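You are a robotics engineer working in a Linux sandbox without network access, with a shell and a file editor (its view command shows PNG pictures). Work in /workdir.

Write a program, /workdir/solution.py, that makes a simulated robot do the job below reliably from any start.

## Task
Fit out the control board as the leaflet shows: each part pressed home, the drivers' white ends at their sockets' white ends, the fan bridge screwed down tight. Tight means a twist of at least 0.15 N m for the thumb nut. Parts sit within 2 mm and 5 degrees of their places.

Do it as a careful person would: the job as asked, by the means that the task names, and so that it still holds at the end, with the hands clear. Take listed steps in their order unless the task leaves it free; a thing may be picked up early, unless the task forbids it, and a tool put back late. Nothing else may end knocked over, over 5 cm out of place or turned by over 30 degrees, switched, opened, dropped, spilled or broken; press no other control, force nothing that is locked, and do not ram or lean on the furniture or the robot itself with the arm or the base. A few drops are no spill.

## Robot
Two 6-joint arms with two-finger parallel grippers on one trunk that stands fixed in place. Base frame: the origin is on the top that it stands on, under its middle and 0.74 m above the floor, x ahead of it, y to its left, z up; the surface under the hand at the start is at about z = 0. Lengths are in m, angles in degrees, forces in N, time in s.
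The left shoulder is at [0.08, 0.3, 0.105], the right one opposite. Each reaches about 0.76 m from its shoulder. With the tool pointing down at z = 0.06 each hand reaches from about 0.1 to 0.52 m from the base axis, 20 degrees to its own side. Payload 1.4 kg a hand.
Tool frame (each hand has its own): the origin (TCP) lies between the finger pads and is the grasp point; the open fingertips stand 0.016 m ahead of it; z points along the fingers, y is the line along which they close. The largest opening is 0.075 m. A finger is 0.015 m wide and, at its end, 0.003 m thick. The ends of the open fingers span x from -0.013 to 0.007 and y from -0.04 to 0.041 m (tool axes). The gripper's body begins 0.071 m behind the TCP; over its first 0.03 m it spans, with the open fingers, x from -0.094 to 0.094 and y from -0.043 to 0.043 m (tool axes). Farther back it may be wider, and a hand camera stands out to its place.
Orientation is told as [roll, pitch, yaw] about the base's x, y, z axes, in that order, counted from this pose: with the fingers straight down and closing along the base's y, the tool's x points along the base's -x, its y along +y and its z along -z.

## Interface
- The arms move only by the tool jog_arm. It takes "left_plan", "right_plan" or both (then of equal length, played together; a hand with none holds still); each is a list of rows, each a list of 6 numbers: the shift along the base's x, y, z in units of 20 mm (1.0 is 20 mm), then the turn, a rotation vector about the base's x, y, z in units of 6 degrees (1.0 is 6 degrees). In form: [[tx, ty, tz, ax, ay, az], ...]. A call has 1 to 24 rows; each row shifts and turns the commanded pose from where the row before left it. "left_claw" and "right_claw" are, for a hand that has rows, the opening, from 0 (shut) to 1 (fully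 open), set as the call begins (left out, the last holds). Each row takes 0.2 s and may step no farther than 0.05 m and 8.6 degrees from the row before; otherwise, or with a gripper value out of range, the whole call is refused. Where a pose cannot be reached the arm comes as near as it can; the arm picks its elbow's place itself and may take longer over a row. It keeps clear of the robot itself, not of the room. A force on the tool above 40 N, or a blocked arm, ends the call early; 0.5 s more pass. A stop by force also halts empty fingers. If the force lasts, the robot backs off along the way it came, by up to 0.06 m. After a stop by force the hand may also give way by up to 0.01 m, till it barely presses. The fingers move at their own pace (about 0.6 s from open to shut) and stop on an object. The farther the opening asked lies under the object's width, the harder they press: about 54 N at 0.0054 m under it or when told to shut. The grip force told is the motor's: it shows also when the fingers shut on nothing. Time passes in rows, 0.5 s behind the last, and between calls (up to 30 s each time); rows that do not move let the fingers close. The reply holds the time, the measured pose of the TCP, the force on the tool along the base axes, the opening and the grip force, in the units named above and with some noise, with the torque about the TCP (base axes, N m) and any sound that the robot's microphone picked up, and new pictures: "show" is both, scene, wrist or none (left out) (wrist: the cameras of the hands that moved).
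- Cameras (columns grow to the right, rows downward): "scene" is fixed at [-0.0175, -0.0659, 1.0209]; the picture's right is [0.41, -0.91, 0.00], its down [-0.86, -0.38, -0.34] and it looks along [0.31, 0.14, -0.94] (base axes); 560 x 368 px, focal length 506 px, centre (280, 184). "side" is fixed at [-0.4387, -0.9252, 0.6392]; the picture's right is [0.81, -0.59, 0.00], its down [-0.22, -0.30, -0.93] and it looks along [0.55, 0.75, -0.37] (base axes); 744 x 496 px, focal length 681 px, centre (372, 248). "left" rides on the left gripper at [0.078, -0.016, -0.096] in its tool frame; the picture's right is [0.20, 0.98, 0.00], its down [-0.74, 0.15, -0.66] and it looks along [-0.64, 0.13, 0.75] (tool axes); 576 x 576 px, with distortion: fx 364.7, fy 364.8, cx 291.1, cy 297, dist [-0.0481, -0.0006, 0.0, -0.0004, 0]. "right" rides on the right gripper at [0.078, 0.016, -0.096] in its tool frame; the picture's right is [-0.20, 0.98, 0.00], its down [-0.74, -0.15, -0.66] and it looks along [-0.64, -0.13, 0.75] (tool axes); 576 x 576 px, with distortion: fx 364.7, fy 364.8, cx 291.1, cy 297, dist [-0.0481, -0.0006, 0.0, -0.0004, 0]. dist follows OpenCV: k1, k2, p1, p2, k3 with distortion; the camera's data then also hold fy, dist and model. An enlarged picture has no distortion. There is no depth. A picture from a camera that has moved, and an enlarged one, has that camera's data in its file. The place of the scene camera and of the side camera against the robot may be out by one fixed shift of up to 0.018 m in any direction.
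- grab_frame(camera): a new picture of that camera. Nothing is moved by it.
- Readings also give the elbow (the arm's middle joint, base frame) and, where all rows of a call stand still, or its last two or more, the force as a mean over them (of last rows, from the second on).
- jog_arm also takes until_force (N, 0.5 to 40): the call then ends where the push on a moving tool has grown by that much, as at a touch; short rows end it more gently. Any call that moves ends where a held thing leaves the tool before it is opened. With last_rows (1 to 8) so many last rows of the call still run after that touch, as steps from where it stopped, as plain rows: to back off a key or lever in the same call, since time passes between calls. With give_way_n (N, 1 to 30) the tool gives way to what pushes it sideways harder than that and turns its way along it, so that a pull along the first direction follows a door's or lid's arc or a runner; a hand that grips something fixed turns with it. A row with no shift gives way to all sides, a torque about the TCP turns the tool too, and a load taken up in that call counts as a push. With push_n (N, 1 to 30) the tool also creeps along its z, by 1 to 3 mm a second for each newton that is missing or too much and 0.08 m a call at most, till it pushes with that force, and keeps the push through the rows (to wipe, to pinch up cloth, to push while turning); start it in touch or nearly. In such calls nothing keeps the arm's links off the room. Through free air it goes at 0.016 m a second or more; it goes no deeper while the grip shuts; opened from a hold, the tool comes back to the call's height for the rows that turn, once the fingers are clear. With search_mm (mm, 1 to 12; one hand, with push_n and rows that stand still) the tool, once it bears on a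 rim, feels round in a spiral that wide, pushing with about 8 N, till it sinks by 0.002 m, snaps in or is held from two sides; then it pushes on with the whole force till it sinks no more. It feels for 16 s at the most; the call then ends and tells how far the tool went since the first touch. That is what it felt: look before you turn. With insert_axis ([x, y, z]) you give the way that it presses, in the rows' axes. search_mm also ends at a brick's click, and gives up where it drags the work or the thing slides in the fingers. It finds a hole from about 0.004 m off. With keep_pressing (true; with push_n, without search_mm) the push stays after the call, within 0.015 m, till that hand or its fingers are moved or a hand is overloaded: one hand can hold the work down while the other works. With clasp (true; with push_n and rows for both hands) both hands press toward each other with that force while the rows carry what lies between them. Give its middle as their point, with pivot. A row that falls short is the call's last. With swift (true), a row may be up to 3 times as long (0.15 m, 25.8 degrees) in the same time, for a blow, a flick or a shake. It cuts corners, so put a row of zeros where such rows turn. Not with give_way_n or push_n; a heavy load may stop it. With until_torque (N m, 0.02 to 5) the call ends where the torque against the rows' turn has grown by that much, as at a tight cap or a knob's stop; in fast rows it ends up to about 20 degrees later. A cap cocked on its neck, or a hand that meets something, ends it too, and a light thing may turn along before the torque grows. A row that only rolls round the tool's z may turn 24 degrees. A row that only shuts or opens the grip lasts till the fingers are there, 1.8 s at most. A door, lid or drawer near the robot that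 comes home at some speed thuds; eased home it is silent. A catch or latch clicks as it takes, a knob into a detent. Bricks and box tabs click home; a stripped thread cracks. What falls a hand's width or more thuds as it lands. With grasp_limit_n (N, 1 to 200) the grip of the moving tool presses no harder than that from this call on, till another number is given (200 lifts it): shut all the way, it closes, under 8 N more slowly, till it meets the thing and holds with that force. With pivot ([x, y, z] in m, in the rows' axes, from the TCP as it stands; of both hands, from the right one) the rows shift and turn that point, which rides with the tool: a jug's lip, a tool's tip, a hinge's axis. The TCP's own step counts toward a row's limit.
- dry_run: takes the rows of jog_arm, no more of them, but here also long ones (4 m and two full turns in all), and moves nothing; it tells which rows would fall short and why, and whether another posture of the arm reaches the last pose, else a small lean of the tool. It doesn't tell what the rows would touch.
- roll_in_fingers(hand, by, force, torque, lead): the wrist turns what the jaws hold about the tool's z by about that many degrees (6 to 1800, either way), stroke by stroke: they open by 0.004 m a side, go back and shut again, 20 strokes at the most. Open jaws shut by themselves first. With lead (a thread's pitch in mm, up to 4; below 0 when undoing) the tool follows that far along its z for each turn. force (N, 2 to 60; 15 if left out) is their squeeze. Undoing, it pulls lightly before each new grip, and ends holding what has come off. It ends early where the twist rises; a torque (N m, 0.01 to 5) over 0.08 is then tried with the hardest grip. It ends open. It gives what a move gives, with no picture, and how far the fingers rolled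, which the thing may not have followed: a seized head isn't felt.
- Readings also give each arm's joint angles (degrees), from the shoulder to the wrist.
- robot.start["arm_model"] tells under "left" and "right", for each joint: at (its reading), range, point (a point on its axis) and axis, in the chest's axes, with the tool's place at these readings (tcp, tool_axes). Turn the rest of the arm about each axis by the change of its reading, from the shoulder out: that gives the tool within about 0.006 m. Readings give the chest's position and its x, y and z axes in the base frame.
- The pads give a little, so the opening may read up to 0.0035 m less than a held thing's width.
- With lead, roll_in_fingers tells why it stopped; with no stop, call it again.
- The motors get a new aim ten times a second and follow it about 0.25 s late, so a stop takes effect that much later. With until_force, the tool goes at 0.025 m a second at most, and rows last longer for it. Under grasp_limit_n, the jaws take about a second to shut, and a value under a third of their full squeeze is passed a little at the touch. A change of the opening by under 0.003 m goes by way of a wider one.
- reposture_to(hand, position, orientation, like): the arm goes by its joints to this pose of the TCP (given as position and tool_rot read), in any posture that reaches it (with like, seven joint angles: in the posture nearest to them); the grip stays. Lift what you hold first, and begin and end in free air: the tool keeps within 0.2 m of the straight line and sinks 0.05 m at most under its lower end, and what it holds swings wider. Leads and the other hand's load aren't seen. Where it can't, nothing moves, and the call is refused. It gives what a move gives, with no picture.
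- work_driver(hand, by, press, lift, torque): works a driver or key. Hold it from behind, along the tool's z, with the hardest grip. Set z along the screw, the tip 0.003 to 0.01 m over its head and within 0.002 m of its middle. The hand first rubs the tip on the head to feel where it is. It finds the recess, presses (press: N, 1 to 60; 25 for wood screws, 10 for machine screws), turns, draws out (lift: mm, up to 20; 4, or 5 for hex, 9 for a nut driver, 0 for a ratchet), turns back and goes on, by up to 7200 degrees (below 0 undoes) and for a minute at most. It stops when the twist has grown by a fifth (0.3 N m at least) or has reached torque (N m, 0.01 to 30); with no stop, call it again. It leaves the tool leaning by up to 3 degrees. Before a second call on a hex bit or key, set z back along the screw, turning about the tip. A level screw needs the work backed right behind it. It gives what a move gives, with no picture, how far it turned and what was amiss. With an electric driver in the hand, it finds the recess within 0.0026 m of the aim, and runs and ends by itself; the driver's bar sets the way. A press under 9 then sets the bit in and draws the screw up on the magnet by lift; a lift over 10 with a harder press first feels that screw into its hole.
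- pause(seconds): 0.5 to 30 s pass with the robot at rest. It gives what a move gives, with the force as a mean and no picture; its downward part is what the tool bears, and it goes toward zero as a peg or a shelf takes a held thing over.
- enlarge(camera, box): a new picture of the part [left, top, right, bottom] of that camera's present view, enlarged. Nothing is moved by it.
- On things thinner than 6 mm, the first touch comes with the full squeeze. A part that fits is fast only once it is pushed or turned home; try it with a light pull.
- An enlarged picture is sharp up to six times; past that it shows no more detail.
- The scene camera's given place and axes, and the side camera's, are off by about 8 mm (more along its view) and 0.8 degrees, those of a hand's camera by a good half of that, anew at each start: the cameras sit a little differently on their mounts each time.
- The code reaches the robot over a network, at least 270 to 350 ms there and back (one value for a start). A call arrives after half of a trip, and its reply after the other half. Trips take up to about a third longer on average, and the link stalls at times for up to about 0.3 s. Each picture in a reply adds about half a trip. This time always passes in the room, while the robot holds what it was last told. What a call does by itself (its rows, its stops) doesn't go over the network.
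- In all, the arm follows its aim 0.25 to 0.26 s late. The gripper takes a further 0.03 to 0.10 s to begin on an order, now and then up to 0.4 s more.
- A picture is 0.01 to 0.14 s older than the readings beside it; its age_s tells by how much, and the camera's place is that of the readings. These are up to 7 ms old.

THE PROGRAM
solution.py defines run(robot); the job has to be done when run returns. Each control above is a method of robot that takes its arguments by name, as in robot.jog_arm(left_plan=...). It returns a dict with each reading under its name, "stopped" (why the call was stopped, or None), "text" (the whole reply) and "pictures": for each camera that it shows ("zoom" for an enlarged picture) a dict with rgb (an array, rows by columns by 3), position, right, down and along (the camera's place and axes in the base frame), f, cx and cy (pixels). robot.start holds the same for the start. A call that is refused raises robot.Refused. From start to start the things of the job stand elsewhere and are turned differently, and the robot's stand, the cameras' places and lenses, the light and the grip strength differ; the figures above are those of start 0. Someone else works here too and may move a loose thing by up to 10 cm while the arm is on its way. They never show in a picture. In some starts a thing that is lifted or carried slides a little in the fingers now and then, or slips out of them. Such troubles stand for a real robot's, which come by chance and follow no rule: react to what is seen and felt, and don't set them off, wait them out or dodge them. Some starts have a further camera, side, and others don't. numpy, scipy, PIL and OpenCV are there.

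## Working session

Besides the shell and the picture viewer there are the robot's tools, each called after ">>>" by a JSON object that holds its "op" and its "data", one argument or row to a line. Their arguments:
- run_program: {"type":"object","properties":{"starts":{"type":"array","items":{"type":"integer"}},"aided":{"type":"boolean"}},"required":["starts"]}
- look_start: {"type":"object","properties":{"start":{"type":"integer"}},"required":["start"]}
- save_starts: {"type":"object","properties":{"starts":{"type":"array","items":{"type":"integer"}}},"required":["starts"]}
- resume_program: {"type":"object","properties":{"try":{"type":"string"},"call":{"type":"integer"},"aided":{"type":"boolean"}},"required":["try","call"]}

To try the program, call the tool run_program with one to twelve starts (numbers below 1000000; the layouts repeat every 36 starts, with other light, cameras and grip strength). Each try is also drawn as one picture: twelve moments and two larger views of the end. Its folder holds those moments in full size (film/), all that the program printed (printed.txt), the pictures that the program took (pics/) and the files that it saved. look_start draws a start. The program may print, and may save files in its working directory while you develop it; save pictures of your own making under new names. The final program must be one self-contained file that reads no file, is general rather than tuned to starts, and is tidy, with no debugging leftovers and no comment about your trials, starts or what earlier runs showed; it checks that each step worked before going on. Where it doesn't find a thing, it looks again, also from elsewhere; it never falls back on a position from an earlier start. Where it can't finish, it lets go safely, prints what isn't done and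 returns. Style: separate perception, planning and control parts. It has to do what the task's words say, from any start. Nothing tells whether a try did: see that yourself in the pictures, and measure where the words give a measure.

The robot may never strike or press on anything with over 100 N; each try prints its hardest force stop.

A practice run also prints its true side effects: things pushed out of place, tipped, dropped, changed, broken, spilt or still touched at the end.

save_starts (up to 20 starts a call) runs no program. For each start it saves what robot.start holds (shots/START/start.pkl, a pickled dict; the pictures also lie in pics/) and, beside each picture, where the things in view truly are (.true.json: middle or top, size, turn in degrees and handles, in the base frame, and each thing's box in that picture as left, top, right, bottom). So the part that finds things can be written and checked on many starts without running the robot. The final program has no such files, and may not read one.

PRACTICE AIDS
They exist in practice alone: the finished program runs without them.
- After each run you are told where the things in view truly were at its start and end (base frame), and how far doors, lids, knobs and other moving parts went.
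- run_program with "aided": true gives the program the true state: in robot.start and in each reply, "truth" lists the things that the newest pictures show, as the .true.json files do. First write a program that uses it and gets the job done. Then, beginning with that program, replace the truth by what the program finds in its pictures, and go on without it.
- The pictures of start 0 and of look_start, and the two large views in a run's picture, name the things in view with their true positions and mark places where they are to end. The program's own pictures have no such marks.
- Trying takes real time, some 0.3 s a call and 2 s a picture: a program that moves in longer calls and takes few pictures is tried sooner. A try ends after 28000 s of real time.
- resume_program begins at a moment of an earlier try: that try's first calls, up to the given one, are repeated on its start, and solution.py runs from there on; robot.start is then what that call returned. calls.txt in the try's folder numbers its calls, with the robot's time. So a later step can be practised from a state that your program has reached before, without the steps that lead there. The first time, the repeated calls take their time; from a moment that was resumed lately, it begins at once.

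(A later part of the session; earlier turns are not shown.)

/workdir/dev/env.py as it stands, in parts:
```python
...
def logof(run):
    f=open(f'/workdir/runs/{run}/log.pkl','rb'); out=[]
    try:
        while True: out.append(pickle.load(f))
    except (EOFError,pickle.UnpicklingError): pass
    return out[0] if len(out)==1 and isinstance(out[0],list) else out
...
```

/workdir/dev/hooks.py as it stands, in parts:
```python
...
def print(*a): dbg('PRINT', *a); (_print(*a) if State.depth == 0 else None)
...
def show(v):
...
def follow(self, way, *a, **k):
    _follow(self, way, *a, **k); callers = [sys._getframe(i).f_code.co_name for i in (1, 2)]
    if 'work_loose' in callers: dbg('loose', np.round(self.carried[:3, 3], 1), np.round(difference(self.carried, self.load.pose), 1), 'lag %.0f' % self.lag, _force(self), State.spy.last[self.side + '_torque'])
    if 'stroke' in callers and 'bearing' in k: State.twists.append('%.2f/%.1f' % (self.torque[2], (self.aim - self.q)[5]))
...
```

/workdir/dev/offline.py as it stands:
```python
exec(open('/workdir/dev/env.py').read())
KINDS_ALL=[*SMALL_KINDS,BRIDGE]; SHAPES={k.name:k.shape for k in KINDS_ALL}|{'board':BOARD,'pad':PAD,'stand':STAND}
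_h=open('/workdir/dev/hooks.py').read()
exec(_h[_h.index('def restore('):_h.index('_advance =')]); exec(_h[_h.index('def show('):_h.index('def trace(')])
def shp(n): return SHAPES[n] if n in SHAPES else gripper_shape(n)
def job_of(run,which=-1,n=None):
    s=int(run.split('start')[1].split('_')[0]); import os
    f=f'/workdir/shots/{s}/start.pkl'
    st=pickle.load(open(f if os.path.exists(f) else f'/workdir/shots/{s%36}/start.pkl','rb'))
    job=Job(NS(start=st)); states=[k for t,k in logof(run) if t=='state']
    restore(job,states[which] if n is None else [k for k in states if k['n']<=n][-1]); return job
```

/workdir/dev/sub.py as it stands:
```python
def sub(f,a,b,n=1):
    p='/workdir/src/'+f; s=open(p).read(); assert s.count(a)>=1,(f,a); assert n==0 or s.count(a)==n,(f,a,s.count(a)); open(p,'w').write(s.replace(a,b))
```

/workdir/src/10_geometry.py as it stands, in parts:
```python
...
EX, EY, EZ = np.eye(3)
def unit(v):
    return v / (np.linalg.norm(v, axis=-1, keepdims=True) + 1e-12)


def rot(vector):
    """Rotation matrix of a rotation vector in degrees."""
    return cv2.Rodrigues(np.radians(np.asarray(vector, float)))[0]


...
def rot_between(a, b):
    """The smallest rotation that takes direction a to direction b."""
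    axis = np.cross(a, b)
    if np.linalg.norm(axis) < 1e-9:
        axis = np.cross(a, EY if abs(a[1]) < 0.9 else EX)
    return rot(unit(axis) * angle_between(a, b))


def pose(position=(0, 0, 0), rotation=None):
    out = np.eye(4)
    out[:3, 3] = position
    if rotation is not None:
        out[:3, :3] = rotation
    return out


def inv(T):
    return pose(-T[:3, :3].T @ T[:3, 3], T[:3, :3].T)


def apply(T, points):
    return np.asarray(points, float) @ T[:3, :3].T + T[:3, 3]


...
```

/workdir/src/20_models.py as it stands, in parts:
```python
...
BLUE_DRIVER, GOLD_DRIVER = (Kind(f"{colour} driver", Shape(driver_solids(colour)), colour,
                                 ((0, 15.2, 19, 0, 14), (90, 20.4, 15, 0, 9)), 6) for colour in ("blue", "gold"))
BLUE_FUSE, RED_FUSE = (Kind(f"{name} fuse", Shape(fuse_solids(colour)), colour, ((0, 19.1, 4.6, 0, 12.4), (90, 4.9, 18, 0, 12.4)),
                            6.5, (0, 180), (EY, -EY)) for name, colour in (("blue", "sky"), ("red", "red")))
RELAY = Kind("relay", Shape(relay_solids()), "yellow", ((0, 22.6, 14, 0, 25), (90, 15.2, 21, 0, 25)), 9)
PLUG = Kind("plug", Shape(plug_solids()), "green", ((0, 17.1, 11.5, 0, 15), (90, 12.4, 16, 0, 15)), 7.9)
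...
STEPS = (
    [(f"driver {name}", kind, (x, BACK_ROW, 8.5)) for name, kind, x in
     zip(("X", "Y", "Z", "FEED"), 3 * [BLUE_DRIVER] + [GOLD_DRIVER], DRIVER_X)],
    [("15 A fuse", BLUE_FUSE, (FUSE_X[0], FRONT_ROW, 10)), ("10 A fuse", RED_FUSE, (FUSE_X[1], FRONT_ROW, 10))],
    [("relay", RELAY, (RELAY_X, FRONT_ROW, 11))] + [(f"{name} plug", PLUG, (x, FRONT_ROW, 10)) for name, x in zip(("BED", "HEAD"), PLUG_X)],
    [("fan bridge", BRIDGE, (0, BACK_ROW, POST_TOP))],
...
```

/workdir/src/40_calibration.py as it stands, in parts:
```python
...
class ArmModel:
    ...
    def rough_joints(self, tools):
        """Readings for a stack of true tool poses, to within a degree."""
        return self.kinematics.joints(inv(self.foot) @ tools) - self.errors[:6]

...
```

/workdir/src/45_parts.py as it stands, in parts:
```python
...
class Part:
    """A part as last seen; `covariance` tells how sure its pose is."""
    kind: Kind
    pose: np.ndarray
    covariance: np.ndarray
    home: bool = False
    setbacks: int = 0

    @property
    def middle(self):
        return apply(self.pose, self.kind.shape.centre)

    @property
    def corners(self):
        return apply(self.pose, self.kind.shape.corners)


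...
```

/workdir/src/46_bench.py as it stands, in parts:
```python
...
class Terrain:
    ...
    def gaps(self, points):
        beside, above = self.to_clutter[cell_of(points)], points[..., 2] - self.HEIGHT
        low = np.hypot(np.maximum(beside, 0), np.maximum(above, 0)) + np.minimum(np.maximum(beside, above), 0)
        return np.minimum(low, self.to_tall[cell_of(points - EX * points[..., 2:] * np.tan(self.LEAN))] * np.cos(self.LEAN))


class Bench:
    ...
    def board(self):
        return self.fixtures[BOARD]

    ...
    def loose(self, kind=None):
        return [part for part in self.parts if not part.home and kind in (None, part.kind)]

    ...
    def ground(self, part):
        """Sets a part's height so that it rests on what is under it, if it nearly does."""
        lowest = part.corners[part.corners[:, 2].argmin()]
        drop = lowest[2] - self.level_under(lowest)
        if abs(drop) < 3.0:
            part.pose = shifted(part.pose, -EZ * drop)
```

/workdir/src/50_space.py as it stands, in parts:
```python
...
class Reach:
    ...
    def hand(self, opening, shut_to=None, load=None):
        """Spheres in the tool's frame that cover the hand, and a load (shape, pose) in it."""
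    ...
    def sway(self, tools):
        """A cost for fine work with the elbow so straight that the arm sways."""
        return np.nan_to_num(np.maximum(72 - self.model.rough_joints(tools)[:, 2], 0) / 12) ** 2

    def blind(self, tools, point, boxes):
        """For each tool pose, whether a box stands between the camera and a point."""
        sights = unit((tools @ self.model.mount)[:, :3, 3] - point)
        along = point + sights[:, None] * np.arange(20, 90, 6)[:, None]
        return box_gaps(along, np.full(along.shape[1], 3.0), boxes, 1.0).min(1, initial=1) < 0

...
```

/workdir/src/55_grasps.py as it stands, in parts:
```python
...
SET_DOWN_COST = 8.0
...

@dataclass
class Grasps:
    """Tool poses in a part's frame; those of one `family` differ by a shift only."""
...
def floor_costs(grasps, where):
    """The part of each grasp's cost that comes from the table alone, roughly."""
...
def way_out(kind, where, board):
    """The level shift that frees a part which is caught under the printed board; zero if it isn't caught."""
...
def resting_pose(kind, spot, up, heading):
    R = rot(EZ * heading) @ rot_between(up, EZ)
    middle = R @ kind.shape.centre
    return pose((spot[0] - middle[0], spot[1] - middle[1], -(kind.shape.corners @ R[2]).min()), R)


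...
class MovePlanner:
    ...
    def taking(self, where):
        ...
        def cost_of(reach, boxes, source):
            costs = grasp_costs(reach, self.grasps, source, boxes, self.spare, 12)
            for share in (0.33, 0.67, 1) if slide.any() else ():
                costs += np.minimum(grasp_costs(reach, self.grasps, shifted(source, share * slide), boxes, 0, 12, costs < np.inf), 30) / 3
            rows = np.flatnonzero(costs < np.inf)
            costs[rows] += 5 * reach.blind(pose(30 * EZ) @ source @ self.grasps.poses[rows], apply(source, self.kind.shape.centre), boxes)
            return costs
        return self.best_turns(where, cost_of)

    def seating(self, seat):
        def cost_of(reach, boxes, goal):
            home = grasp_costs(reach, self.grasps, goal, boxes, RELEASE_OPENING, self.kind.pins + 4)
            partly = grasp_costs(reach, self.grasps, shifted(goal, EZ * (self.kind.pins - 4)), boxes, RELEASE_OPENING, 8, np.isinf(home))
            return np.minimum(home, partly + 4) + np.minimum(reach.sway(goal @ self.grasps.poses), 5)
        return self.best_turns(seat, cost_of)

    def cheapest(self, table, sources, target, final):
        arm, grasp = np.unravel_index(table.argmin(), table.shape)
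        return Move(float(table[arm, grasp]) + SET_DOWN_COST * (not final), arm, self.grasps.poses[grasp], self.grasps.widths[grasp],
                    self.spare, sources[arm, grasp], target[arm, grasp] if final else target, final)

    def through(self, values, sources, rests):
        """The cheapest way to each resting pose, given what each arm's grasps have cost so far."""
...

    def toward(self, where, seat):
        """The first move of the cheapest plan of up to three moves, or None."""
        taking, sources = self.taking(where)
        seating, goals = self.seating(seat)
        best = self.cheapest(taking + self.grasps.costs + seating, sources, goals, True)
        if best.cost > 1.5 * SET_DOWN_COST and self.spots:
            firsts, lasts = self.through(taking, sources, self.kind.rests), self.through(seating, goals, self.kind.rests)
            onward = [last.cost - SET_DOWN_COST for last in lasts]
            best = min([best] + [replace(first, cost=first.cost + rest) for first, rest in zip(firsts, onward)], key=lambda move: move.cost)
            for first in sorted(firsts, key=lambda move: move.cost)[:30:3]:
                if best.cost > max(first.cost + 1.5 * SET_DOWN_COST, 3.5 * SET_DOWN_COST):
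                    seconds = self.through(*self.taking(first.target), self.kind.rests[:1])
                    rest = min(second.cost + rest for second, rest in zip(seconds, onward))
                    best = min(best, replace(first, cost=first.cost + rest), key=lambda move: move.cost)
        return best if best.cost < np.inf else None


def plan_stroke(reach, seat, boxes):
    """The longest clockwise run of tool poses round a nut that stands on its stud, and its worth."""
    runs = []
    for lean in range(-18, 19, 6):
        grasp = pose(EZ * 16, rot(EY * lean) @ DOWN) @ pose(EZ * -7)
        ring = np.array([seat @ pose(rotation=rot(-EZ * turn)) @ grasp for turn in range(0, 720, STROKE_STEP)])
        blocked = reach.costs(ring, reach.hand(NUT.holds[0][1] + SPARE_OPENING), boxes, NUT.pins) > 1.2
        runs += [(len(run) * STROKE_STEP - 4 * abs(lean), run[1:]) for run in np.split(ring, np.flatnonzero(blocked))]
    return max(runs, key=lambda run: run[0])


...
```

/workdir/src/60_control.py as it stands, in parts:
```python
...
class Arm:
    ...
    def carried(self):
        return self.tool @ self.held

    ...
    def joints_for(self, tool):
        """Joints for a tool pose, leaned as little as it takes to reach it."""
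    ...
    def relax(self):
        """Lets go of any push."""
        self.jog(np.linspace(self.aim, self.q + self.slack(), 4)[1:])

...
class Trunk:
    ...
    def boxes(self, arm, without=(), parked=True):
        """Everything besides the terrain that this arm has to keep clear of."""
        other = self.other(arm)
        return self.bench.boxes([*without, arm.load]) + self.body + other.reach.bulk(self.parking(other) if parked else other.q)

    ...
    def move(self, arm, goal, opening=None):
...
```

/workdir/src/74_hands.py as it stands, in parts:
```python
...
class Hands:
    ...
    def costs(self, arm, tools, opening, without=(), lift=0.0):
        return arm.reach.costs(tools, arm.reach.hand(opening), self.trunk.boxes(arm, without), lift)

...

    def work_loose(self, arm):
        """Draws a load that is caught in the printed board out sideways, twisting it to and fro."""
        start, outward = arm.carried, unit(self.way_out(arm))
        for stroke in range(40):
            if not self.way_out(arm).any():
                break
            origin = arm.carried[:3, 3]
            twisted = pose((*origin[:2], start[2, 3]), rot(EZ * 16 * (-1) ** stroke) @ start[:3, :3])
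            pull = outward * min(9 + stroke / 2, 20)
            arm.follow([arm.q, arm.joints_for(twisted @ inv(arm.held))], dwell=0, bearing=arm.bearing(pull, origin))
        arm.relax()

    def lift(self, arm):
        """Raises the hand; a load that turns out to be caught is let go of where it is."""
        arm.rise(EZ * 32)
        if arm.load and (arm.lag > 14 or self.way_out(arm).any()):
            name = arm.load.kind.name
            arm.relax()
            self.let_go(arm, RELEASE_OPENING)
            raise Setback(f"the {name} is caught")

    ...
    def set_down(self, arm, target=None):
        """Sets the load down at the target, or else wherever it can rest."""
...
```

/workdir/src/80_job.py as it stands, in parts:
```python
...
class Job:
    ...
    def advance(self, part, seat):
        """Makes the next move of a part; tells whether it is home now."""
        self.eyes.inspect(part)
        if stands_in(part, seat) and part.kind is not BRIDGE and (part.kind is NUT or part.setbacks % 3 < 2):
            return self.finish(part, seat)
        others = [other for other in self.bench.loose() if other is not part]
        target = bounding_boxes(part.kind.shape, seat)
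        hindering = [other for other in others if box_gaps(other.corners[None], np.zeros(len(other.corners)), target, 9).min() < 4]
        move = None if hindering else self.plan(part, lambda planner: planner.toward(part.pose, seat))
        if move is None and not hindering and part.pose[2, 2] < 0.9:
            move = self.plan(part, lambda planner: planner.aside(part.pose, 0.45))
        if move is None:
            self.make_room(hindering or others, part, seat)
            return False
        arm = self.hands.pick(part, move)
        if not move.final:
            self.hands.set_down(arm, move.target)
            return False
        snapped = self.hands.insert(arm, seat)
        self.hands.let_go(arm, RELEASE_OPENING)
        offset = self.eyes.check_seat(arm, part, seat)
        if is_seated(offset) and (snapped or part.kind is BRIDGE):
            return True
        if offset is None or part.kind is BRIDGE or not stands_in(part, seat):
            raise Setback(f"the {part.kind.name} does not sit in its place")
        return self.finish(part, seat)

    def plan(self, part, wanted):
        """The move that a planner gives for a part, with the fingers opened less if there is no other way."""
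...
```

```bash
cd /workdir && cat > dev/t51.py <<'E'
exec(open('/workdir/dev/offline.py').read())
job=job_of('020_start12',n=152)
part=[p for p in job.bench.loose(BLUE_DRIVER) if np.linalg.norm(p.middle-(235,-59,8))<9][0]; seat=job.bench.board@pose(STEPS[0][0][2])
def probe(pl):
    print('spots',pl.spots)
    taking,sources=pl.taking(part.pose); seating,goals=pl.seating(seat)
    print('direct',show(pl.cheapest(taking+pl.grasps.costs+seating,sources,goals,True)))
    firsts,lasts=pl.through(taking,sources,pl.kind.rests),pl.through(seating,goals,pl.kind.rests)
    o=np.argsort([a.cost+b.cost-8 for a,b in zip(firsts,lasts)])[:6]
    for k in o:
        print(show(firsts[k]),show(lasts[k]),np.round(firsts[k].target[:2,:3].ravel(),1))
        t2,s2=pl.taking(firsts[k].target); print('   exact',show(pl.cheapest(t2+pl.grasps.costs+seating,s2,goals,True)))
        l=lasts[k]; r=pl.reaches[l.arm]; T=(l.target@l.grasp)[None]
        g=r.gaps(T,r.hand(l.width+11,l.width),pl.boxes[l.arm],16)[0]; print('   gaps box',g[:-3].min(),'terrain,own,table',g[-3:],r.model.rough_joints(T))
    return firsts[0]
job.plan(part,probe)
E
python3 dev/t51.py; sed -n '/> fit 15/,$p' runs/020_start12/debug.txt | grep -v "board #\|lower " | cut -c1-170 | head -70; grep -c . runs/020_start12/debug.txt; sed -n '/> fit/,/> fit 15/p' runs/020_start12/debug.txt | grep -v "board #\|lower " | cut -c1-200 | tail -42 | grep -v "measure_load\|refit\|reach_round"
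```

```text
spots [array([ 145., -120.,    2.]), array([235., -60.,   2.]), array([280., 180.,   2.]), array([190., 315.,   2.])]
direct Move(inf L w15+11 lean 90>180 final up[0. 0. 1.] org[-12.   0.  -7.])
Move(14.0 L w20+11 lean -50>40 [ 145. -120.] up[ 0. -0.  1.] org[-4.9 -0.  19.9]) Move(9.0 L w15+11 lean -5>-5 [ 145. -120.] up[ 0. -0.  1.] org[-1.4 -0.  20.5]) [-0.9  0.3  0.  -0.3 -0.9 -0. ]
   exact Move(1.0 L w15+11 lean -5>-5 final up[0. 0. 1.] org[-1.4 -0.  20.5])
   gaps box 16.0 terrain,own,table [16.   16.    9.94] [[78.03 41.53 69.47 64.15 90.99  8.81]]
Move(13.9 L w20+11 lean -50>40 [235. -60.] up[ 0. -0.  1.] org[-4.9 -0.  19.9]) Move(9.4 R w15+11 lean -15>-15 [235. -60.] up[ 0. -0.  1.] org[ 1.8 -0.  20.3]) [ 0.9 -0.3 -0.   0.3  0.9  0. ]
   exact Move(1.4 R w15+11 lean -15>-15 final up[0. 0. 1.] org[ 1.8 -0.  20.3])
   gaps box 16.0 terrain,own,table [16.   16.    9.42] [[ 52.61   6.86 119.01  46.4   75.17 -53.88]]
Move(14.7 L w20+11 lean -50>40 [ 145. -120.] up[ 0. -0.  1.] org[-4.9 -0.  19.9]) Move(9.0 L w15+11 lean -5>-5 [ 145. -120.] up[ 0. -0.  1.] org[-1.4 -0.  20.5]) [-0.8  0.6  0.  -0.6 -0.8 -0. ]
   exact Move(1.0 L w15+11 lean -5>-5 final up[0. 0. 1.] org[-1.4 -0.  20.5])
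   gaps box 14.630987623993985 terrain,own,table [16.   16.    9.94] [[76.93 40.99 70.4  64.27 92.55 27.65]]
Move(14.9 L w20+11 lean -50>40 [280. 180.] up[ 0. -0.  1.] org[-4.9 -0.  19.9]) Move(9.4 R w15+11 lean -20>-20 [280. 180.] up[ 0. -0.  1.] org[ 2.4  0.  20.1]) [ 0.9 -0.3 -0.   0.3  0.9  0. ]
   exact Move(1.4 R w15+11 lean -20>-20 final up[0. 0. 1.] org[ 2.4  0.  20.1])
   gaps box 16.0 terrain,own,table [16.   16.    9.11] [[ 63.41  57.99  40.48  67.88  73.36 -42.14]]
Move(15.9 L w20+11 lean -50>40 [280. 180.] up[ 0. -0.  1.] org[-4.9 -0.  19.9]) Move(9.0 L w15+11 lean -5>-5 [280. 180.] up[ 0. -0.  1.] org[-1.4 -0.  20.5]) [-0.2  1.   0.  -1.  -0.2 -0. ]
   exact Move(1.0 L w15+11 lean -5>-5 final up[0. 0. 1.] org[-1.4 -0.  20.5])
   gaps box 16.0 terrain,own,table [16.   16.    9.94] [[ 26.41   3.61 123.41  48.69  91.84  17.15]]
Move(15.1 L w20+11 lean -50>40 [190. 315.] up[ 0. -0.  1.] org[-4.9 -0.  19.9]) Move(10.3 L w20+11 lean 0>0 [190. 315.] up[ 0. -0.  1.] org[-2.   0.  19.5]) [-0.2 -1.  -0.   1.  -0.2 -0. ]
   exact Move(2.3 L w20+11 lean 0>0 final up[0. 0. 1.] org[-2.   0.  19.5])
   gaps box 16.0 terrain,own,table [16.  16.   9.5] [[-25.58 -28.26 148.6   60.32  90.85  75.18]]
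 353  950  > fit 15 A fuse blue fuse [319.4 -15.8  25.6]
 353  950   > advance blue fuse@[ 443. -289.    6.] up[-0.   1.   0.1] [319.4 -15.8  25.6]
 356  957    identify #71 blue fuse@[ 444. -290.    2.] up[-0. -1.  0.] ev 114 lead 49 sup 0.82 low -0.4
 356  957    plan blue fuse@[ 444. -290.    2.] up[-0. -1.  0.]  -> Move(22.0 R w19+11 lean -3>0 [ 445. -207.] up[0. 1. 0.] org[ 6.2  0.  15. ])  (cpu 4)
 356  957    > pick blue fuse@[ 444. -290.    2.] up[-0. -1.  0.] Move(22.0 R w19+11 lean -3>0 [ 445. -207.] up[0. 1. 0.] org[ 6.2  0.  15. ])
 358  966      refit #72 [-0.4  0.4  0.9 -1.6 -0.5  0.1] sup 0.81
 363  975     reach_round blue fuse@[ 444. -290.    2.] up[-0. -1.  0.] Move(22.0 R w19+11 lean -3>0 [ 445. -207.] up[0. 1. 0.] org[ 6.2  0.  15. ]) -> right err [-0.7 -0
 365  978    SETBACK in pick blue fuse@[ 444. -290.    2.] up[-0. -1.  0.] Move(22.0 R w19+11 lean -3>0 [ 445. -207.] up[0. 1. 0.] org[ 6.2  0.  15. ]) : the blue fuse wa
 365  978   PRINT 15 A fuse: the blue fuse was not gripped; trying again
 365  978   > recover 
 367  981   > advance blue fuse@[ 443. -289.    2.] up[0.  1.  0.1] [319.4 -15.8  25.6]
 369  984    identify #73 blue fuse@[ 450. -279.    3.] up[0.  1.  0.1] ev 166 lead 67 sup 0.82 low 0.9
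 371  989    identify #74 blue fuse@[ 450. -280.    4.] up[ 0. -1.  0.] ev 305 lead 123 sup 0.81 low 1.8
 371  989    plan blue fuse@[ 450. -280.    2.] up[ 0. -1.  0.]  -> Move(22.2 R w19+11 lean 3>5 [ 445. -207.] up[0. 1. 0.] org[ 6.2  0.  15.5])  (cpu 4)
 371  989    > pick blue fuse@[ 450. -280.    2.] up[ 0. -1.  0.] Move(22.2 R w19+11 lean 3>5 [ 445. -207.] up[0. 1. 0.] org[ 6.2  0.  15.5])
 373 1001      refit #75 [-0.3 -0.1  1.   0.5 -0.4 -0.3] sup 0.86
 379 1011     reach_round blue fuse@[ 450. -280.    2.] up[ 0. -1.  0.] Move(22.2 R w19+11 lean 3>5 [ 445. -207.] up[0. 1. 0.] org[ 6.2  0.  15.5]) -> right err [-1.8  0.
 382 1015     measure_load #76 [ 0.4 -0.7  0.9 -0.2 -0.7  0.7] sup 0.72
 382 1015    pick -> right F[-4.4 -0.1 -1.2] gap 18.1 
 382 1015    > set_down right [ 445.  -207.     2.4]
 383 1018      DROP blue fuse@[ 450. -280.    2.] up[-0.  1.  0.] [ 445. -243.   32.]
 385 1021     SETBACK in move right [ 3.26 28.33 88.81 63.34 82.02 94.87] None : dropped
 385 1021   PRINT 15 A fuse: dropped; trying again
 385 1021   > recover 
 387 1025   > survey [ 445.11 -243.18   32.01] (blue fuse)
 389 1028    chart #77 [ 315. -298.  287.]
 390 1028    identify #78 blue fuse@[ 446. -246.    5.] up[-0.   1.   0.1] ev 136 lead 47 sup 0.83 low 3.1
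 390 1028   survey -> None missing [] fixtures ['board', 'pad', 'stand'] 
 390 1028   > advance blue fuse@[ 446. -246.    5.] up[-0.   1.   0.1] [319.4 -15.8  25.6]
 392 1034    identify #79 blue fuse@[ 446. -247.    4.] up[-0.  1.  0.] ev 102 lead 48 sup 0.90 low 1.7
 392 1034    plan blue fuse@[ 446. -247.    2.] up[-0.  1.  0.]  -> Move(22.4 R w19+11 lean -13>-10 [ 445. -207.] up[0. 1. 0.] org[ 6.1  0.  13.9])  (cpu 5)
 392 1034    > pick blue fuse@[ 446. -247.    2.] up[-0.  1.  0.] Move(22.4 R w19+11 lean -13>-10 [ 445. -207.] up[0. 1. 0.] org[ 6.1  0.  13.9])
 394 1044      refit #80 [ 0.7  2.   0.6 -1.1 -1.2  0.4] sup 0.76
 400 1054     reach_round blue fuse@[ 446. -247.    2.] up[-0.  1.  0.] Move(22.4 R w19+11 lean -13>-10 [ 445. -207.] up[0. 1. 0.] org[ 6.1  0.  13.9]) -> right err [ 0.1
 403 1058     measure_load #81 [-1.  -0.   0.6 -0.   0.1  0.4] sup 0.69
 403 1058    pick -> right F[-2.5 -1.4 -1.1] gap 17.9 
 403 1058    > set_down right [ 445.  -207.     2.4]
 405 1061     measure_load #82 [-0.1 -0.   0.1  0.2  0.4  0.1] sup 0.77
 412 1073   advance -> False  
 412 1073   > advance blue fuse@[ 443. -209.    2.] up[-0.  1.  0.] [319.4 -15.8  25.6]
 414 1076    identify #83 blue fuse@[ 443. -209.    3.] up[0.  1.  0.1] ev 143 lead 59 sup 0.83 low 0.6
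 414 1076    plan blue fuse@[ 443. -209.    2.] up[0.  1.  0.1]  -> Move(7.0 R w19+11 lean 35>-50 final up[0. 0. 1.] org[-3.3  0.  16. ])  (cpu 4)
 414 1076    > pick blue fuse@[ 443. -209.    2.] up[0.  1.  0.1] Move(7.0 R w19+11 lean 35>-50 final up[0. 0. 1.] org[-3.3  0.  16. ])
 416 1085      refit #84 [-0.4 -0.2  1.5  0.8  0.4  0.1] sup 0.90
 423 1097     reach_round blue fuse@[ 443. -209.    2.] up[0.  1.  0.1] Move(7.0 R w19+11 lean 35>-50 final up[0. 0. 1.] org[-3.3  0.  16. ]) -> right err [-0.1  0.3 -1.4
 426 1101     measure_load #85 [-0.  -0.2 -0.  -0.4  0.8  0.4] sup 0.87
 426 1101    pick -> right F[ 0.7 -0.4  0.8] gap 17.8 
 426 1101    > insert right [319.4 -15.8  25.6]
 429 1108      measure_load #86 [-0.2 -0.   0.1 -0.  -2.3 -0.2] sup 0.90
 433 1115      measure_load #88 [-0.  -0.   0.  -0.1 -0.6 -0.2] sup 0.82
 435 1117      measure_load #90 [-0.  -0.1  0.  -0.1 -0.5 -0.2] sup 0.79
 441 1127      measure_load #92 [-0.1  0.   0.1 -0.1 -0.3 -0.2] sup 0.78
 444 1131      measure_load #94 [ 0.  0. -0.  0. -0. -0.] sup 0.78
 444 1131     line_up right [319.4 -15.8  25.6] -> None part-seat [ 0.1  0.5  9.4  0.3 -0.8 -0.3] F[-0.5 -0.8 -1.2] gap 17.8 q3 121 
 448 1138     push 10 [319.51 -15.49  31.54] -> False part-seat [-1.1  1.3  3.7 -0.1 -0.2  0.1] F[-0.8  1.3 10.4] gap 17.6 
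 449 1140     push 16 [318.38 -14.49  29.27] -> False part-seat [-1.6  1.2 -0.8 -0.1 -0.2  0.7] F[-1.2 -0.1 14.9] gap 17.6 
 450 1141    insert -> False  
 453 1145     seat #97 sup 0.85
 453 1145    check_seat right blue fuse@[319. -15.  30.] up[-0. -0.  1.] [319.4 -15.8  25.6] -> [-0.02  0.61  2.16 -1.1   1.88  1.36]  
 455 1149     seat #99 sup 0.87
 455 1149    check_seat right blue fuse@[320. -15.  31.] up[ 0. -0.  1.] [319.4 -15.8  25.6] -> [-0.13  0.62  2.5  -1.32  1.14 -0.02]  
 455 1149    > press right blue fuse@[319. -15.  31.] up[ 0. -0.  1.] [318.6 -15.8  54. ]
 459 1157     push 10 [318.82 -15.91  38.06] -> False z 52.8 F[-1.6 -0.4  7.6] gap 10.6 
 460 1159       [jog_arm] heard: snap
 460 1159     push 16 [319.14 -16.54  36.84] -> True z 50.3 F[ 1.5  2.4 14.7] gap 10.6 
 462 1163    press -> True  
 463 1163     seat #101 sup 0.91
 463 1163    check_seat right blue fuse@[319. -15.  31.] up[ 0. -0.  1.] [319.4 -15.8  25.6] -> [-0.34  0.27  0.56 -0.16  0.79  0.02]  
 463 1163   advance -> True  
 463 1163  fit -> True  
327
 465 1166    plan relay@[ 383. -251.   17.] up[-0.  0.  1.]  -> Move(0.2 R w23+11 lean -1>0 final up[0. 0. 1.] org[-2.   0.  21.5])  (cpu 9)
 465 1166    > pick relay@[ 383. -251.   17.] up[-0.  0.  1.] Move(0.2 R w23+11 lean -1>0 final up[0. 0. 1.] org[-2.   0.  21.5])
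 475 1194    pick -> right F[-2.6  0.6 -0.8] gap 21.7 
 475 1194    > insert right [319.1 -84.8  26.6]
 476 1197      DROP relay@[ 385. -251.   17.] up[-0.  0.  1.] [ 379. -217.   42.]
 478 1200     SETBACK in move right [34.65 21.92 89.51 68.5  87.37 37.52] None : dropped
 478 1200   PRINT relay: dropped; trying again
 478 1200   > recover 
 480 1204   > survey [ 379.11 -216.95   42.52] (relay)
 482 1206    chart #105 [ 275. -142.  291.]
 483 1206    identify #106 relay@[ 398. -235.    9.] up[-0. -1.  0.] ev 298 lead 63 sup 0.76 low 0.9
 483 1206   survey -> None missing [] fixtures ['board', 'pad', 'stand'] 
 483 1206   > advance relay@[ 398. -235.    8.] up[-0. -1.  0.] [319.1 -84.8  26.6]
 485 1214    identify #107 relay@[ 398. -235.    8.] up[-0. -1.  0.] ev 312 lead 61 sup 0.84 low -0.1
 485 1214    plan relay@[ 398. -235.    8.] up[-0. -1.  0.]  -> Move(2.5 R w23+11 lean 35>-55 final up[0. 0. 1.] org[ 8.2 -0.  20.7])  (cpu 5)
 485 1214    > pick relay@[ 398. -235.    8.] up[-0. -1.  0.] Move(2.5 R w23+11 lean 35>-55 final up[0. 0. 1.] org[ 8.2 -0.  20.7])
 498 1241    pick -> right F[-2.7  0.5  0.7] gap 21.7 
 498 1241    > insert right [319.1 -84.8  26.6]
 514 1269     line_up right [319.1 -84.8  26.6] -> None part-seat [ 0.4  0.2 13.6  0.6  0.8  0.1] F[0.5 3.2 0.9] gap 21.6 q3 139 
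 519 1277     push 10 [319.59 -84.17  33.59] -> False part-seat [-0.3  1.4  4.  -0.1  1.3  0.4] F[-1.2 -2.7  9.5] gap 21.6 
 520 1279     push 16 [318.74 -83.34  30.59] -> False part-seat [-0.5  1.3 -1.  -0.   1.2  0.7] F[-2.  -1.3 13.3] gap 21.6 
 521 1280    insert -> False  
 524 1284     seat #121 sup 0.76
 524 1284    check_seat right relay@[320. -84.  36.] up[-0. -0.  1.] [319.1 -84.8  26.6] -> [-0.18  0.21  1.85 -0.25  0.63  0.12]  
 527 1293     seat #123 sup 0.92
 527 1293    check_seat left relay@[319. -85.  37.] up[ 0. -0.  1.] [319.1 -84.8  26.6] -> [-0.11  0.03  2.21 -0.51 -0.53 -0.29]  
 527 1293    > press left relay@[319. -85.  37.] up[0. 0. 1.] [316.1 -84.7  67.6]
 531 1300       > recover 
 534 1309       PRINT Not done: driver X, driver Y, driver Z, driver FEED, 10 A fuse, relay, BED plug, HEAD plug, fan bridge, left nut, right nut
 534 1309       TIME UP
 534 1309       END wall 1460 cpu 327
```

```bash
cd /workdir && cat > dev/t51.py <<'E'
exec(open('/workdir/dev/offline.py').read())
job=job_of('020_start12',n=152)
part=[p for p in job.bench.loose(BLUE_DRIVER) if np.linalg.norm(p.middle-(235,-59,8))<9][0]; seat=job.bench.board@pose(STEPS[0][0][2])
L={k['n']:k for t,k in logof('020_start12') if t=='fit'}
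ideal=part.pose.copy(); print(ideal)
def probe(pl):
    taking,sources=pl.taking(part.pose); g=pl.grasps
    up=resting_pose(pl.kind,(235,-60),EZ,0); fl=floor_costs(g,up)
    for fam in np.unique(g.family):
        r=np.flatnonzero(g.family==fam); T=g.poses[r[0]]
        a=(taking[:,r]+g.costs[r]).min(1); b=(fl[r]+g.costs[r]).min(); c=(taking[:,r]+g.costs[r]+fl[r]).min(1)
        lean=lambda W: np.degrees(np.arccos(-(W@T)[2,2]))*np.sign((W@T)[2,0])
        if g.widths[r[0]]>20 and abs(lean(part.pose))<75 and abs(lean(up))<75: print('lean %.0f>%.0f'%(lean(part.pose),lean(up)),a,'%.1f'%b,c,'floor',(floor_costs(g,part.pose)[r]+g.costs[r]).min())
    return 1
job.plan(part,probe)
part.pose=L[35]['pose']; job.bench.ground(part); print(part.pose)
job.plan(part,probe)
E
python3 dev/t51.py
```

```text
[[ -0.    -0.    -1.   239.94]
 [  0.    -1.     0.   -60.01]
 [ -1.    -0.     0.     7.63]
 [  0.     0.     0.     1.  ]]
lean 20>-70 [2.41 2.41] inf [inf inf] floor 2.208183453352537
lean 25>-65 [3.05 3.05] inf [inf inf] floor 2.2681218981855484
lean 30>-60 [4.97 4.97] inf [inf inf] floor 2.273134896738042
lean 35>-55 [inf inf] inf [inf inf] floor 2.071586435110703
lean 40>-50 [inf inf] 1.2 [inf inf] floor inf
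lean 45>-45 [inf inf] 1.1 [inf inf] floor inf
lean 50>-40 [inf inf] 1.0 [inf inf] floor inf
lean 55>-35 [inf inf] 0.9 [inf inf] floor inf
lean 60>-30 [inf inf] 0.8 [inf inf] floor inf
lean 65>-25 [inf inf] 0.6 [inf inf] floor inf
lean 70>-20 [inf inf] 0.5 [inf inf] floor inf
lean 75>-15 [inf inf] 0.4 [inf inf] floor inf
lean -75>15 [inf inf] 0.3 [inf inf] floor inf
lean -70>20 [inf inf] 0.4 [inf inf] floor inf
lean -65>25 [inf inf] 0.4 [inf inf] floor inf
lean -60>30 [inf inf] 0.5 [inf inf] floor inf
lean -55>35 [inf inf] 0.6 [inf inf] floor inf
lean -50>40 [2.17 2.28] 2.7 [5.79 6.81] floor 1.9741765589049987
lean -45>45 [1.96 1.96] inf [inf inf] floor 2.087733343770111
lean -40>50 [2.02 2.02] inf [inf inf] floor 2.1309056966669853
lean -35>55 [2.23 2.23] inf [inf inf] floor 2.282310641975134
lean -30>60 [2.36 2.36] inf [inf inf] floor 2.3552959778644307
lean -25>65 [2.36 2.36] inf [inf inf] floor 2.2946913281143364
lean -20>70 [2.33 2.33] inf [inf inf] floor 2.2171847310128157
[[  0.05  -0.    -1.   240.29]
 [  0.02  -1.     0.   -59.52]
 [ -1.    -0.02  -0.05   7.96]
 [  0.     0.     0.     1.  ]]
lean 23>-70 [2.63 2.63] inf [inf inf] floor 2.2494330813336263
lean 28>-65 [3.66 3.66] inf [inf inf] floor 2.2936874897074335
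lean 33>-60 [inf inf] inf [inf inf] floor 2.26828317153122
lean 38>-55 [inf inf] inf [inf inf] floor 3.4655343868998005
lean 43>-50 [inf inf] 1.2 [inf inf] floor inf
lean 48>-45 [inf inf] 1.1 [inf inf] floor inf
lean 53>-40 [inf inf] 1.0 [inf inf] floor inf
lean 58>-35 [inf inf] 0.9 [inf inf] floor inf
lean 63>-30 [inf inf] 0.8 [inf inf] floor inf
lean 68>-25 [inf inf] 0.6 [inf inf] floor inf
lean 73>-20 [inf inf] 0.5 [inf inf] floor inf
lean -73>20 [inf inf] 0.4 [inf inf] floor inf
lean -68>25 [inf inf] 0.4 [inf inf] floor inf
lean -63>30 [inf inf] 0.5 [inf inf] floor inf
lean -58>35 [inf inf] 0.6 [inf inf] floor inf
lean -53>40 [inf inf] 2.7 [inf inf] floor inf
lean -48>45 [2.03 2.03] inf [inf inf] floor 2.142567862999928
lean -43>50 [2.07 2.07] inf [inf inf] floor 2.193017561980967
lean -38>55 [2.27 2.27] inf [inf inf] floor 2.3503476952545714
lean -33>60 [2.41 2.41] inf [inf inf] floor 2.427609597209773
lean -28>65 [2.42 2.42] inf [inf inf] floor 2.369379218400236
lean -23>70 [2.39 2.39] inf [inf inf] floor 2.2921423638504654
```

```bash
cd /workdir && python3 - <<'E'
exec(open('/workdir/dev/sub.py').read())
s=open('/workdir/src/55_grasps.py').read()
a=s.index('    def toward(self, where, seat):'); b=s.index('def plan_stroke(')
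s=s[:a]+'''    def toward(self, where, seat, tried):
        """The first move of the cheapest plan of up to three moves, or None; it shuns rests that were tried."""
        kind, (taking, sources), (seating, goals) = self.kind, self.taking(where), self.seating(seat)
        best = self.cheapest(taking + self.grasps.costs + seating, sources, goals, True)
        if best.cost > 1.5 * SET_DOWN_COST and self.spots:
            firsts = [replace(first, cost=first.cost + 5 * sum(up @ first.target[2, :3] > 0.8 for up in tried))
                      for first in self.through(taking, sources, [slanted(kind, up, where) for up in kind.rests])]
            lasts = self.through(seating, goals, kind.rests)
            onward = [last.cost - SET_DOWN_COST for last in lasts]
            best = min([best] + [replace(first, cost=first.cost + rest) for first, rest in zip(firsts, onward)], key=lambda move: move.cost)
            for first, last in sorted(zip(firsts, lasts), key=lambda pair: pair[0].cost)[:30:3]:
                if best.cost > max(first.cost + 1.5 * SET_DOWN_COST, 3.5 * SET_DOWN_COST):
                    seconds = self.through(*self.taking(last.target), [slanted(kind, kind.rests[0], last.target)])
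                    rest = min(second.cost + rest for second, rest in zip(seconds, onward))
                    best = min(best, replace(first, cost=first.cost + rest), key=lambda move: move.cost)
        return best if best.cost < np.inf else None


'''+s[b:]
s=s.replace('''@dataclass
class Move:''','''def slanted(kind, up, where):
    """An axis of rest, leaned toward the one that is up now by no more than lets the part tip the rest of the way."""
    aside = where[2, :3] - up * (up @ where[2, :3])
    corners = kind.shape.corners - kind.shape.centre
    height = -(corners @ up).min()
    foot = -(corners[corners @ up < 0.7 - height] @ unit(aside)).min()
    return unit(up + aside * np.clip(0.5 * foot / height, 0, 0.18))


@dataclass
class Move:''')
s=s.replace('''            rows = np.flatnonzero(costs < np.inf)
            costs[rows] += 5 * reach.blind(pose(30 * EZ) @ source @ self.grasps.poses[rows], apply(source, self.kind.shape.centre), boxes)
''','''            rows = np.flatnonzero(costs < np.inf)
            tools = source @ self.grasps.poses[rows]
            costs[rows] += 5 * reach.blind(pose(30 * EZ) @ tools, apply(source, self.kind.shape.centre), boxes)
            costs[rows] += np.minimum(reach.sway(tools), 12) * slide.any()
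''')
open('/workdir/src/55_grasps.py','w').write(s)
sub('45_parts.py','''    """A part as last seen; `covariance` tells how sure its pose is."""''','''    """A part as last seen; `covariance` tells how sure its pose is, `rests` how it has been set down so far."""''')
sub('45_parts.py','''    setbacks: int = 0
''','''    setbacks: int = 0
    rests: tuple = ()
''')
sub('80_job.py','planner.toward(part.pose, seat))','planner.toward(part.pose, seat, part.rests))')
sub('80_job.py','''            self.hands.set_down(arm, move.target)
            return False''','''            part.rests += (move.target[2, :3],)
            self.hands.set_down(arm, move.target)
            return False''')
s=open('/workdir/src/74_hands.py').read()
a=s.index('    def work_loose('); b=s.index('    def lift(')
s=s[:a]+'''    def work_loose(self, arm):
        """Draws a load that is caught in the printed board out sideways, twisting it to and fro till it gives."""
        start, outward = arm.carried, unit(self.way_out(arm))
        for stroke in range(40):
            origin = arm.carried[:3, 3]
            twisted = pose((*origin[:2], start[2, 3]), rot(EZ * 16 * (-1) ** stroke) @ start[:3, :3])
            bearing = arm.bearing(9 * outward + 6 * EZ, origin)
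            arm.follow([arm.q, arm.joints_for(twisted @ inv(arm.held))], dwell=0, bearing=bearing)
            if np.linalg.norm(arm.carried[:3, 3] - origin) > 12:
                break
        arm.relax()

'''+s[b:]
open('/workdir/src/74_hands.py','w').write(s)
E
grep -n "def unit" -A3 src/10_geometry.py
cat > dev/t52.py <<'E'
exec(open('/workdir/dev/offline.py').read())
job=job_of('020_start12',n=152)
rng=np.random.default_rng(int(sys.argv[1]))
part=[p for p in job.bench.loose(BLUE_DRIVER) if np.linalg.norm(p.middle-(235,-59,8))<9][0]
def settle(kind,T):
    up=max(list(kind.rests)+[-EZ],key=lambda u:u@T[2,:3])
    if kind in (BLUE_DRIVER,) and abs(up[0])+max(up[1],0)>0.9: up=unit(up-0.046*EZ)
    R=rot(rng.normal(0,0.7,3))@rot_between(T[:3,:3]@up,EZ)@T[:3,:3]; m=apply(T,kind.shape.centre)
    p=m-R@kind.shape.centre+np.r_[rng.normal(0,1,2),0]; p[2]=-(kind.shape.corners@R[2]).min()
    return pose(p,R)
for kind,seat in ((BLUE_DRIVER,STEPS[0][0][2]),(PLUG,STEPS[2][1][2]),(RELAY,STEPS[2][0][2]),(BLUE_FUSE,STEPS[1][0][2])):
  part.kind=kind; seat=job.bench.board@pose(seat)
  for up in ([EX,EY,-EY,-EZ] if kind is not BLUE_FUSE else [EY,EY]):
    spot=[(235,-60),(150,-130),(280,170),(440,-220)][rng.integers(4)]
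    part.pose=settle(kind,resting_pose(kind,spot,up,rng.uniform(0,360))); part.rests=(); t=time.process_time()
    print(kind.name,up,spot)
    for step in range(6):
        m=job.plan(part,lambda p:p.toward(part.pose,seat,part.rests))
        print('    ',show(m),'%.0f s'%(time.process_time()-t),flush=True)
        if m is None or m.final: break
        part.rests+=(m.target[2,:3],); part.pose=settle(kind,m.target)
E
python3 dev/t52.py 1 > tmp/o1.txt & python3 dev/t52.py 2 > tmp/o2.txt; wait; cat tmp/o1.txt tmp/o2.txt
```

```text
10:def unit(v):
11-    return v / (np.linalg.norm(v, axis=-1, keepdims=True) + 1e-12)
12-
13-
blue driver [1. 0. 0.] (150, -130)
     Move(20.4 R w20+11 lean -2>-4 [ 146. -215.] up[ 1.  0. -0.] org[ 4.5  0.  11.6]) 5 s
     Move(11.1 L w20+11 lean -47>35 [ 234. -105.] up[ 0. -0.  1.] org[-1.2  0.  16.7]) 9 s
     Move(1.0 L w15+11 lean -6>-5 final up[0. 0. 1.] org[-1.4 -0.  20.5]) 16 s
blue driver [0. 1. 0.] (280, 170)
     Move(20.5 L w15+11 lean -2>-4 [280. 185.] up[-0.  1. -0.] org[5.  0.  9.9]) 6 s
     Move(10.8 R w15+11 lean -48>35 [ 146. -120.] up[0. 0. 1.] org[-2.9 -0.  15.4]) 10 s
     Move(1.0 L w15+11 lean -5>-5 final up[0. 0. 1.] org[-1.4 -0.  20.5]) 15 s
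blue driver [-0. -1. -0.] (150, -130)
     Move(10.7 L w15+11 lean -44>35 [ 146. -120.] up[ 0. -0.  1.] org[-4.9  0.  15.4]) 4 s
     Move(1.0 L w15+11 lean -5>-5 final up[0. 0. 1.] org[-1.4 -0.  20.5]) 10 s
blue driver [-0. -0. -1.] (280, 170)
     Move(21.5 R w20+11 lean 30>-50 [ 146. -125.] up[ 1. -0. -0.] org[4.2 0.  8.1]) 5 s
     Move(11.1 L w20+11 lean -48>35 [219. -75.] up[ 0. -0.  1.] org[-1.2  0.  16.7]) 10 s
     Move(1.0 L w15+11 lean -4>-5 final up[0. 0. 1.] org[-1.4 -0.  20.5]) 14 s
plug [1. 0. 0.] (440, -220)
     Move(13.8 R w12+11 lean 26>-55 [ 145. -121.] up[0. 0. 1.] org[10.8 -0.  18.2]) 5 s
     Move(0.7 L w17+11 lean -5>-5 final up[0. 0. 1.] org[ 0.7 -0.  21. ]) 11 s
plug [0. 1. 0.] (280, 170)
     Move(11.0 L w17+11 lean -50>32 [ 146. -120.] up[0. 0. 1.] org[-0.8 -0.  16.2]) 4 s
     Move(0.7 L w17+11 lean -4>-5 final up[0. 0. 1.] org[ 0.7 -0.  21. ]) 10 s
plug [-0. -1. -0.] (150, -130)
     Move(3.8 L w17+11 lean 35>-55 final up[0. 0. 1.] org[ 6.1 -0.  20.8]) 4 s
plug [-0. -0. -1.] (235, -60)
     Move(21.0 R w12+11 lean -45>35 [276. 180.] up[-1.  0. -0.] org[-3.3  0.   8.2]) 5 s
     Move(4.7 L w12+11 lean 29>-60 final up[0. 0. 1.] org[10.5 -0.  20.3]) 8 s
relay [1. 0. 0.] (150, -130)
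     Move(11.5 R w15+11 lean 29>-50 [ 145. -121.] up[0. 0. 1.] org[ 2.8  0.  10.8]) 6 s
     Move(0.2 R w23+11 lean 0>0 final up[0. 0. 1.] org[-2.   0.  21.5]) 13 s
relay [0. 1. 0.] (280, 170)
     Move(13.1 R w23+11 lean 30>-56 [190. 314.] up[0. 0. 1.] org[12.8  0.  24.2]) 5 s
     Move(0.5 L w23+11 lean -19>-20 final up[0. 0. 1.] org[ 2.3  0.  22.2]) 11 s
relay [-0. -1. -0.] (235, -60)
     Move(3.0 L w23+11 lean -40>50 final up[0. 0. 1.] org[-9.6  0.  21.5]) 5 s
relay [-0. -0. -1.] (235, -60)
     Move(12.6 R w15+11 lean -45>35 [ 144. -112.] up[ 1. -0. -0.] org[-8.8  0.   1.7]) 6 s
     Move(2.5 R w15+11 lean -45>45 final up[0. 0. 1.] org[-12.8  -0.   22.3]) 10 s
blue fuse [0. 1. 0.] (440, -220)
     Move(35.6 R w19+11 lean 0>0 [ 147. -122.] up[ 0. -1. -0.] org[-6.2  0.  15. ]) 6 s
     Move(21.8 R w19+11 lean -1>0 [ 142. -121.] up[0. 1. 0.] org[ 6.2  0.  15. ]) 11 s
     Move(26.8 L w19+11 lean -1>0 [ 142. -121.] up[0. 1. 0.] org[ 6.2  0.  15. ]) 16 s
     Move(8.1 R w19+11 lean 35>-55 final up[0. 0. 1.] org[-0.9  0.  17.1]) 20 s
blue fuse [0. 1. 0.] (280, 170)
     Move(21.8 L w19+11 lean 1>0 [ 142. -121.] up[ 0.  1. -0.] org[ 6.2  0.  15. ]) 5 s
     Move(8.0 R w19+11 lean 35>-55 final up[0. 0. 1.] org[-0.9  0.  17.1]) 9 s
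blue driver [1. 0. 0.] (440, -220)
     Move(11.8 R w20+11 lean 32>-50 [ 145. -121.] up[ 0. -0.  1.] org[ 1.9  0.  15.8]) 7 s
     Move(1.0 L w15+11 lean -5>-5 final up[0. 0. 1.] org[-1.4 -0.  20.5]) 14 s
blue driver [0. 1. 0.] (150, -130)
     Move(11.2 L w15+11 lean -48>35 [ 146. -120.] up[0. 0. 1.] org[-2.9 -0.  15.4]) 6 s
     Move(1.0 L w15+11 lean -6>-5 final up[0. 0. 1.] org[-1.4 -0.  20.5]) 13 s
blue driver [-0. -1. -0.] (440, -220)
     Move(12.5 R w15+11 lean -39>40 [ 146. -120.] up[ 0. -0.  1.] org[-5.4  0.  19.5]) 6 s
     Move(1.0 L w15+11 lean -5>-5 final up[0. 0. 1.] org[-1.4 -0.  20.5]) 10 s
blue driver [-0. -0. -1.] (440, -220)
     Move(17.8 R w15+11 lean -50>30 [ 240. -106.] up[ 0. -1. -0.] org[-1.4  0.   9. ]) 4 s
     Move(3.0 L w15+11 lean 35>-55 final up[0. 0. 1.] org[ 7.7 -0.  17.5]) 8 s
plug [1. 0. 0.] (440, -220)
     Move(5.8 R w12+11 lean 39>-50 final up[0. 0. 1.] org[ 5.7 -0.  21.3]) 5 s
plug [0. 1. 0.] (280, 170)
     Move(11.1 R w17+11 lean -44>37 [ 146. -120.] up[-0.  0.  1.] org[-3.3 -0.  18.8]) 5 s
     Move(0.7 L w17+11 lean -4>-5 final up[0. 0. 1.] org[ 0.7 -0.  21. ]) 12 s
plug [-0. -1. -0.] (440, -220)
     Move(14.1 L w17+11 lean -42>41 [ 235. -105.] up[ 0. -0.  1.] org[-3.7  0.  21.3]) 6 s
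     Move(0.7 L w17+11 lean -6>-5 final up[0. 0. 1.] org[ 0.7 -0.  21. ]) 13 s
plug [-0. -0. -1.] (440, -220)
     Move(14.6 R w12+11 lean 36>-45 [ 142. -122.] up[-1. -0. -0.] org[ 2.3 -0.   8.9]) 5 s
     Move(3.0 L w12+11 lean 35>-55 final up[0. 0. 1.] org[ 8.1  0.  19.3]) 9 s
relay [1. 0. 0.] (280, 170)
     Move(2.5 R w15+11 lean -46>45 final up[0. 0. 1.] org[-12.8  -0.   22.3]) 5 s
relay [0. 1. 0.] (235, -60)
     Move(12.7 L w23+11 lean -40>46 [ 145. -120.] up[-0.  0.  1.] org[-15.6  -0.   26. ]) 5 s
     Move(0.2 R w23+11 lean -1>0 final up[0. 0. 1.] org[-2.   0.  21.5]) 13 s
relay [-0. -1. -0.] (150, -130)
     Move(12.9 L w23+11 lean 0>0 [ 137. -121.] up[ 0. -1. -0.] org[-10.5   0.   13.5]) 7 s
     Move(2.5 L w23+11 lean 35>-55 final up[0. 0. 1.] org[ 8.2 -0.  20.7]) 13 s
relay [-0. -0. -1.] (235, -60)
     Move(13.4 L w23+11 lean -49>30 [280. 172.] up[-0. -1. -0.] org[-7.6  0.   5.5]) 8 s
     Move(2.6 L w23+11 lean -45>45 final up[0. 0. 1.] org[-8.8  0.  22.3]) 13 s
blue fuse [0. 1. 0.] (150, -130)
     Move(21.7 L w19+11 lean 0>0 [ 142. -121.] up[0. 1. 0.] org[ 6.2  0.  15. ]) 3 s
     Move(8.1 R w19+11 lean 35>-55 final up[0. 0. 1.] org[-0.9  0.  17.1]) 7 s
blue fuse [0. 1. 0.] (150, -130)
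     Move(21.7 R w19+11 lean 1>0 [ 142. -121.] up[ 0.  1. -0.] org[ 6.2  0.  15. ]) 3 s
     Move(8.1 R w19+11 lean 34>-55 final up[0. 0. 1.] org[-0.9  0.  17.1]) 6 s
```

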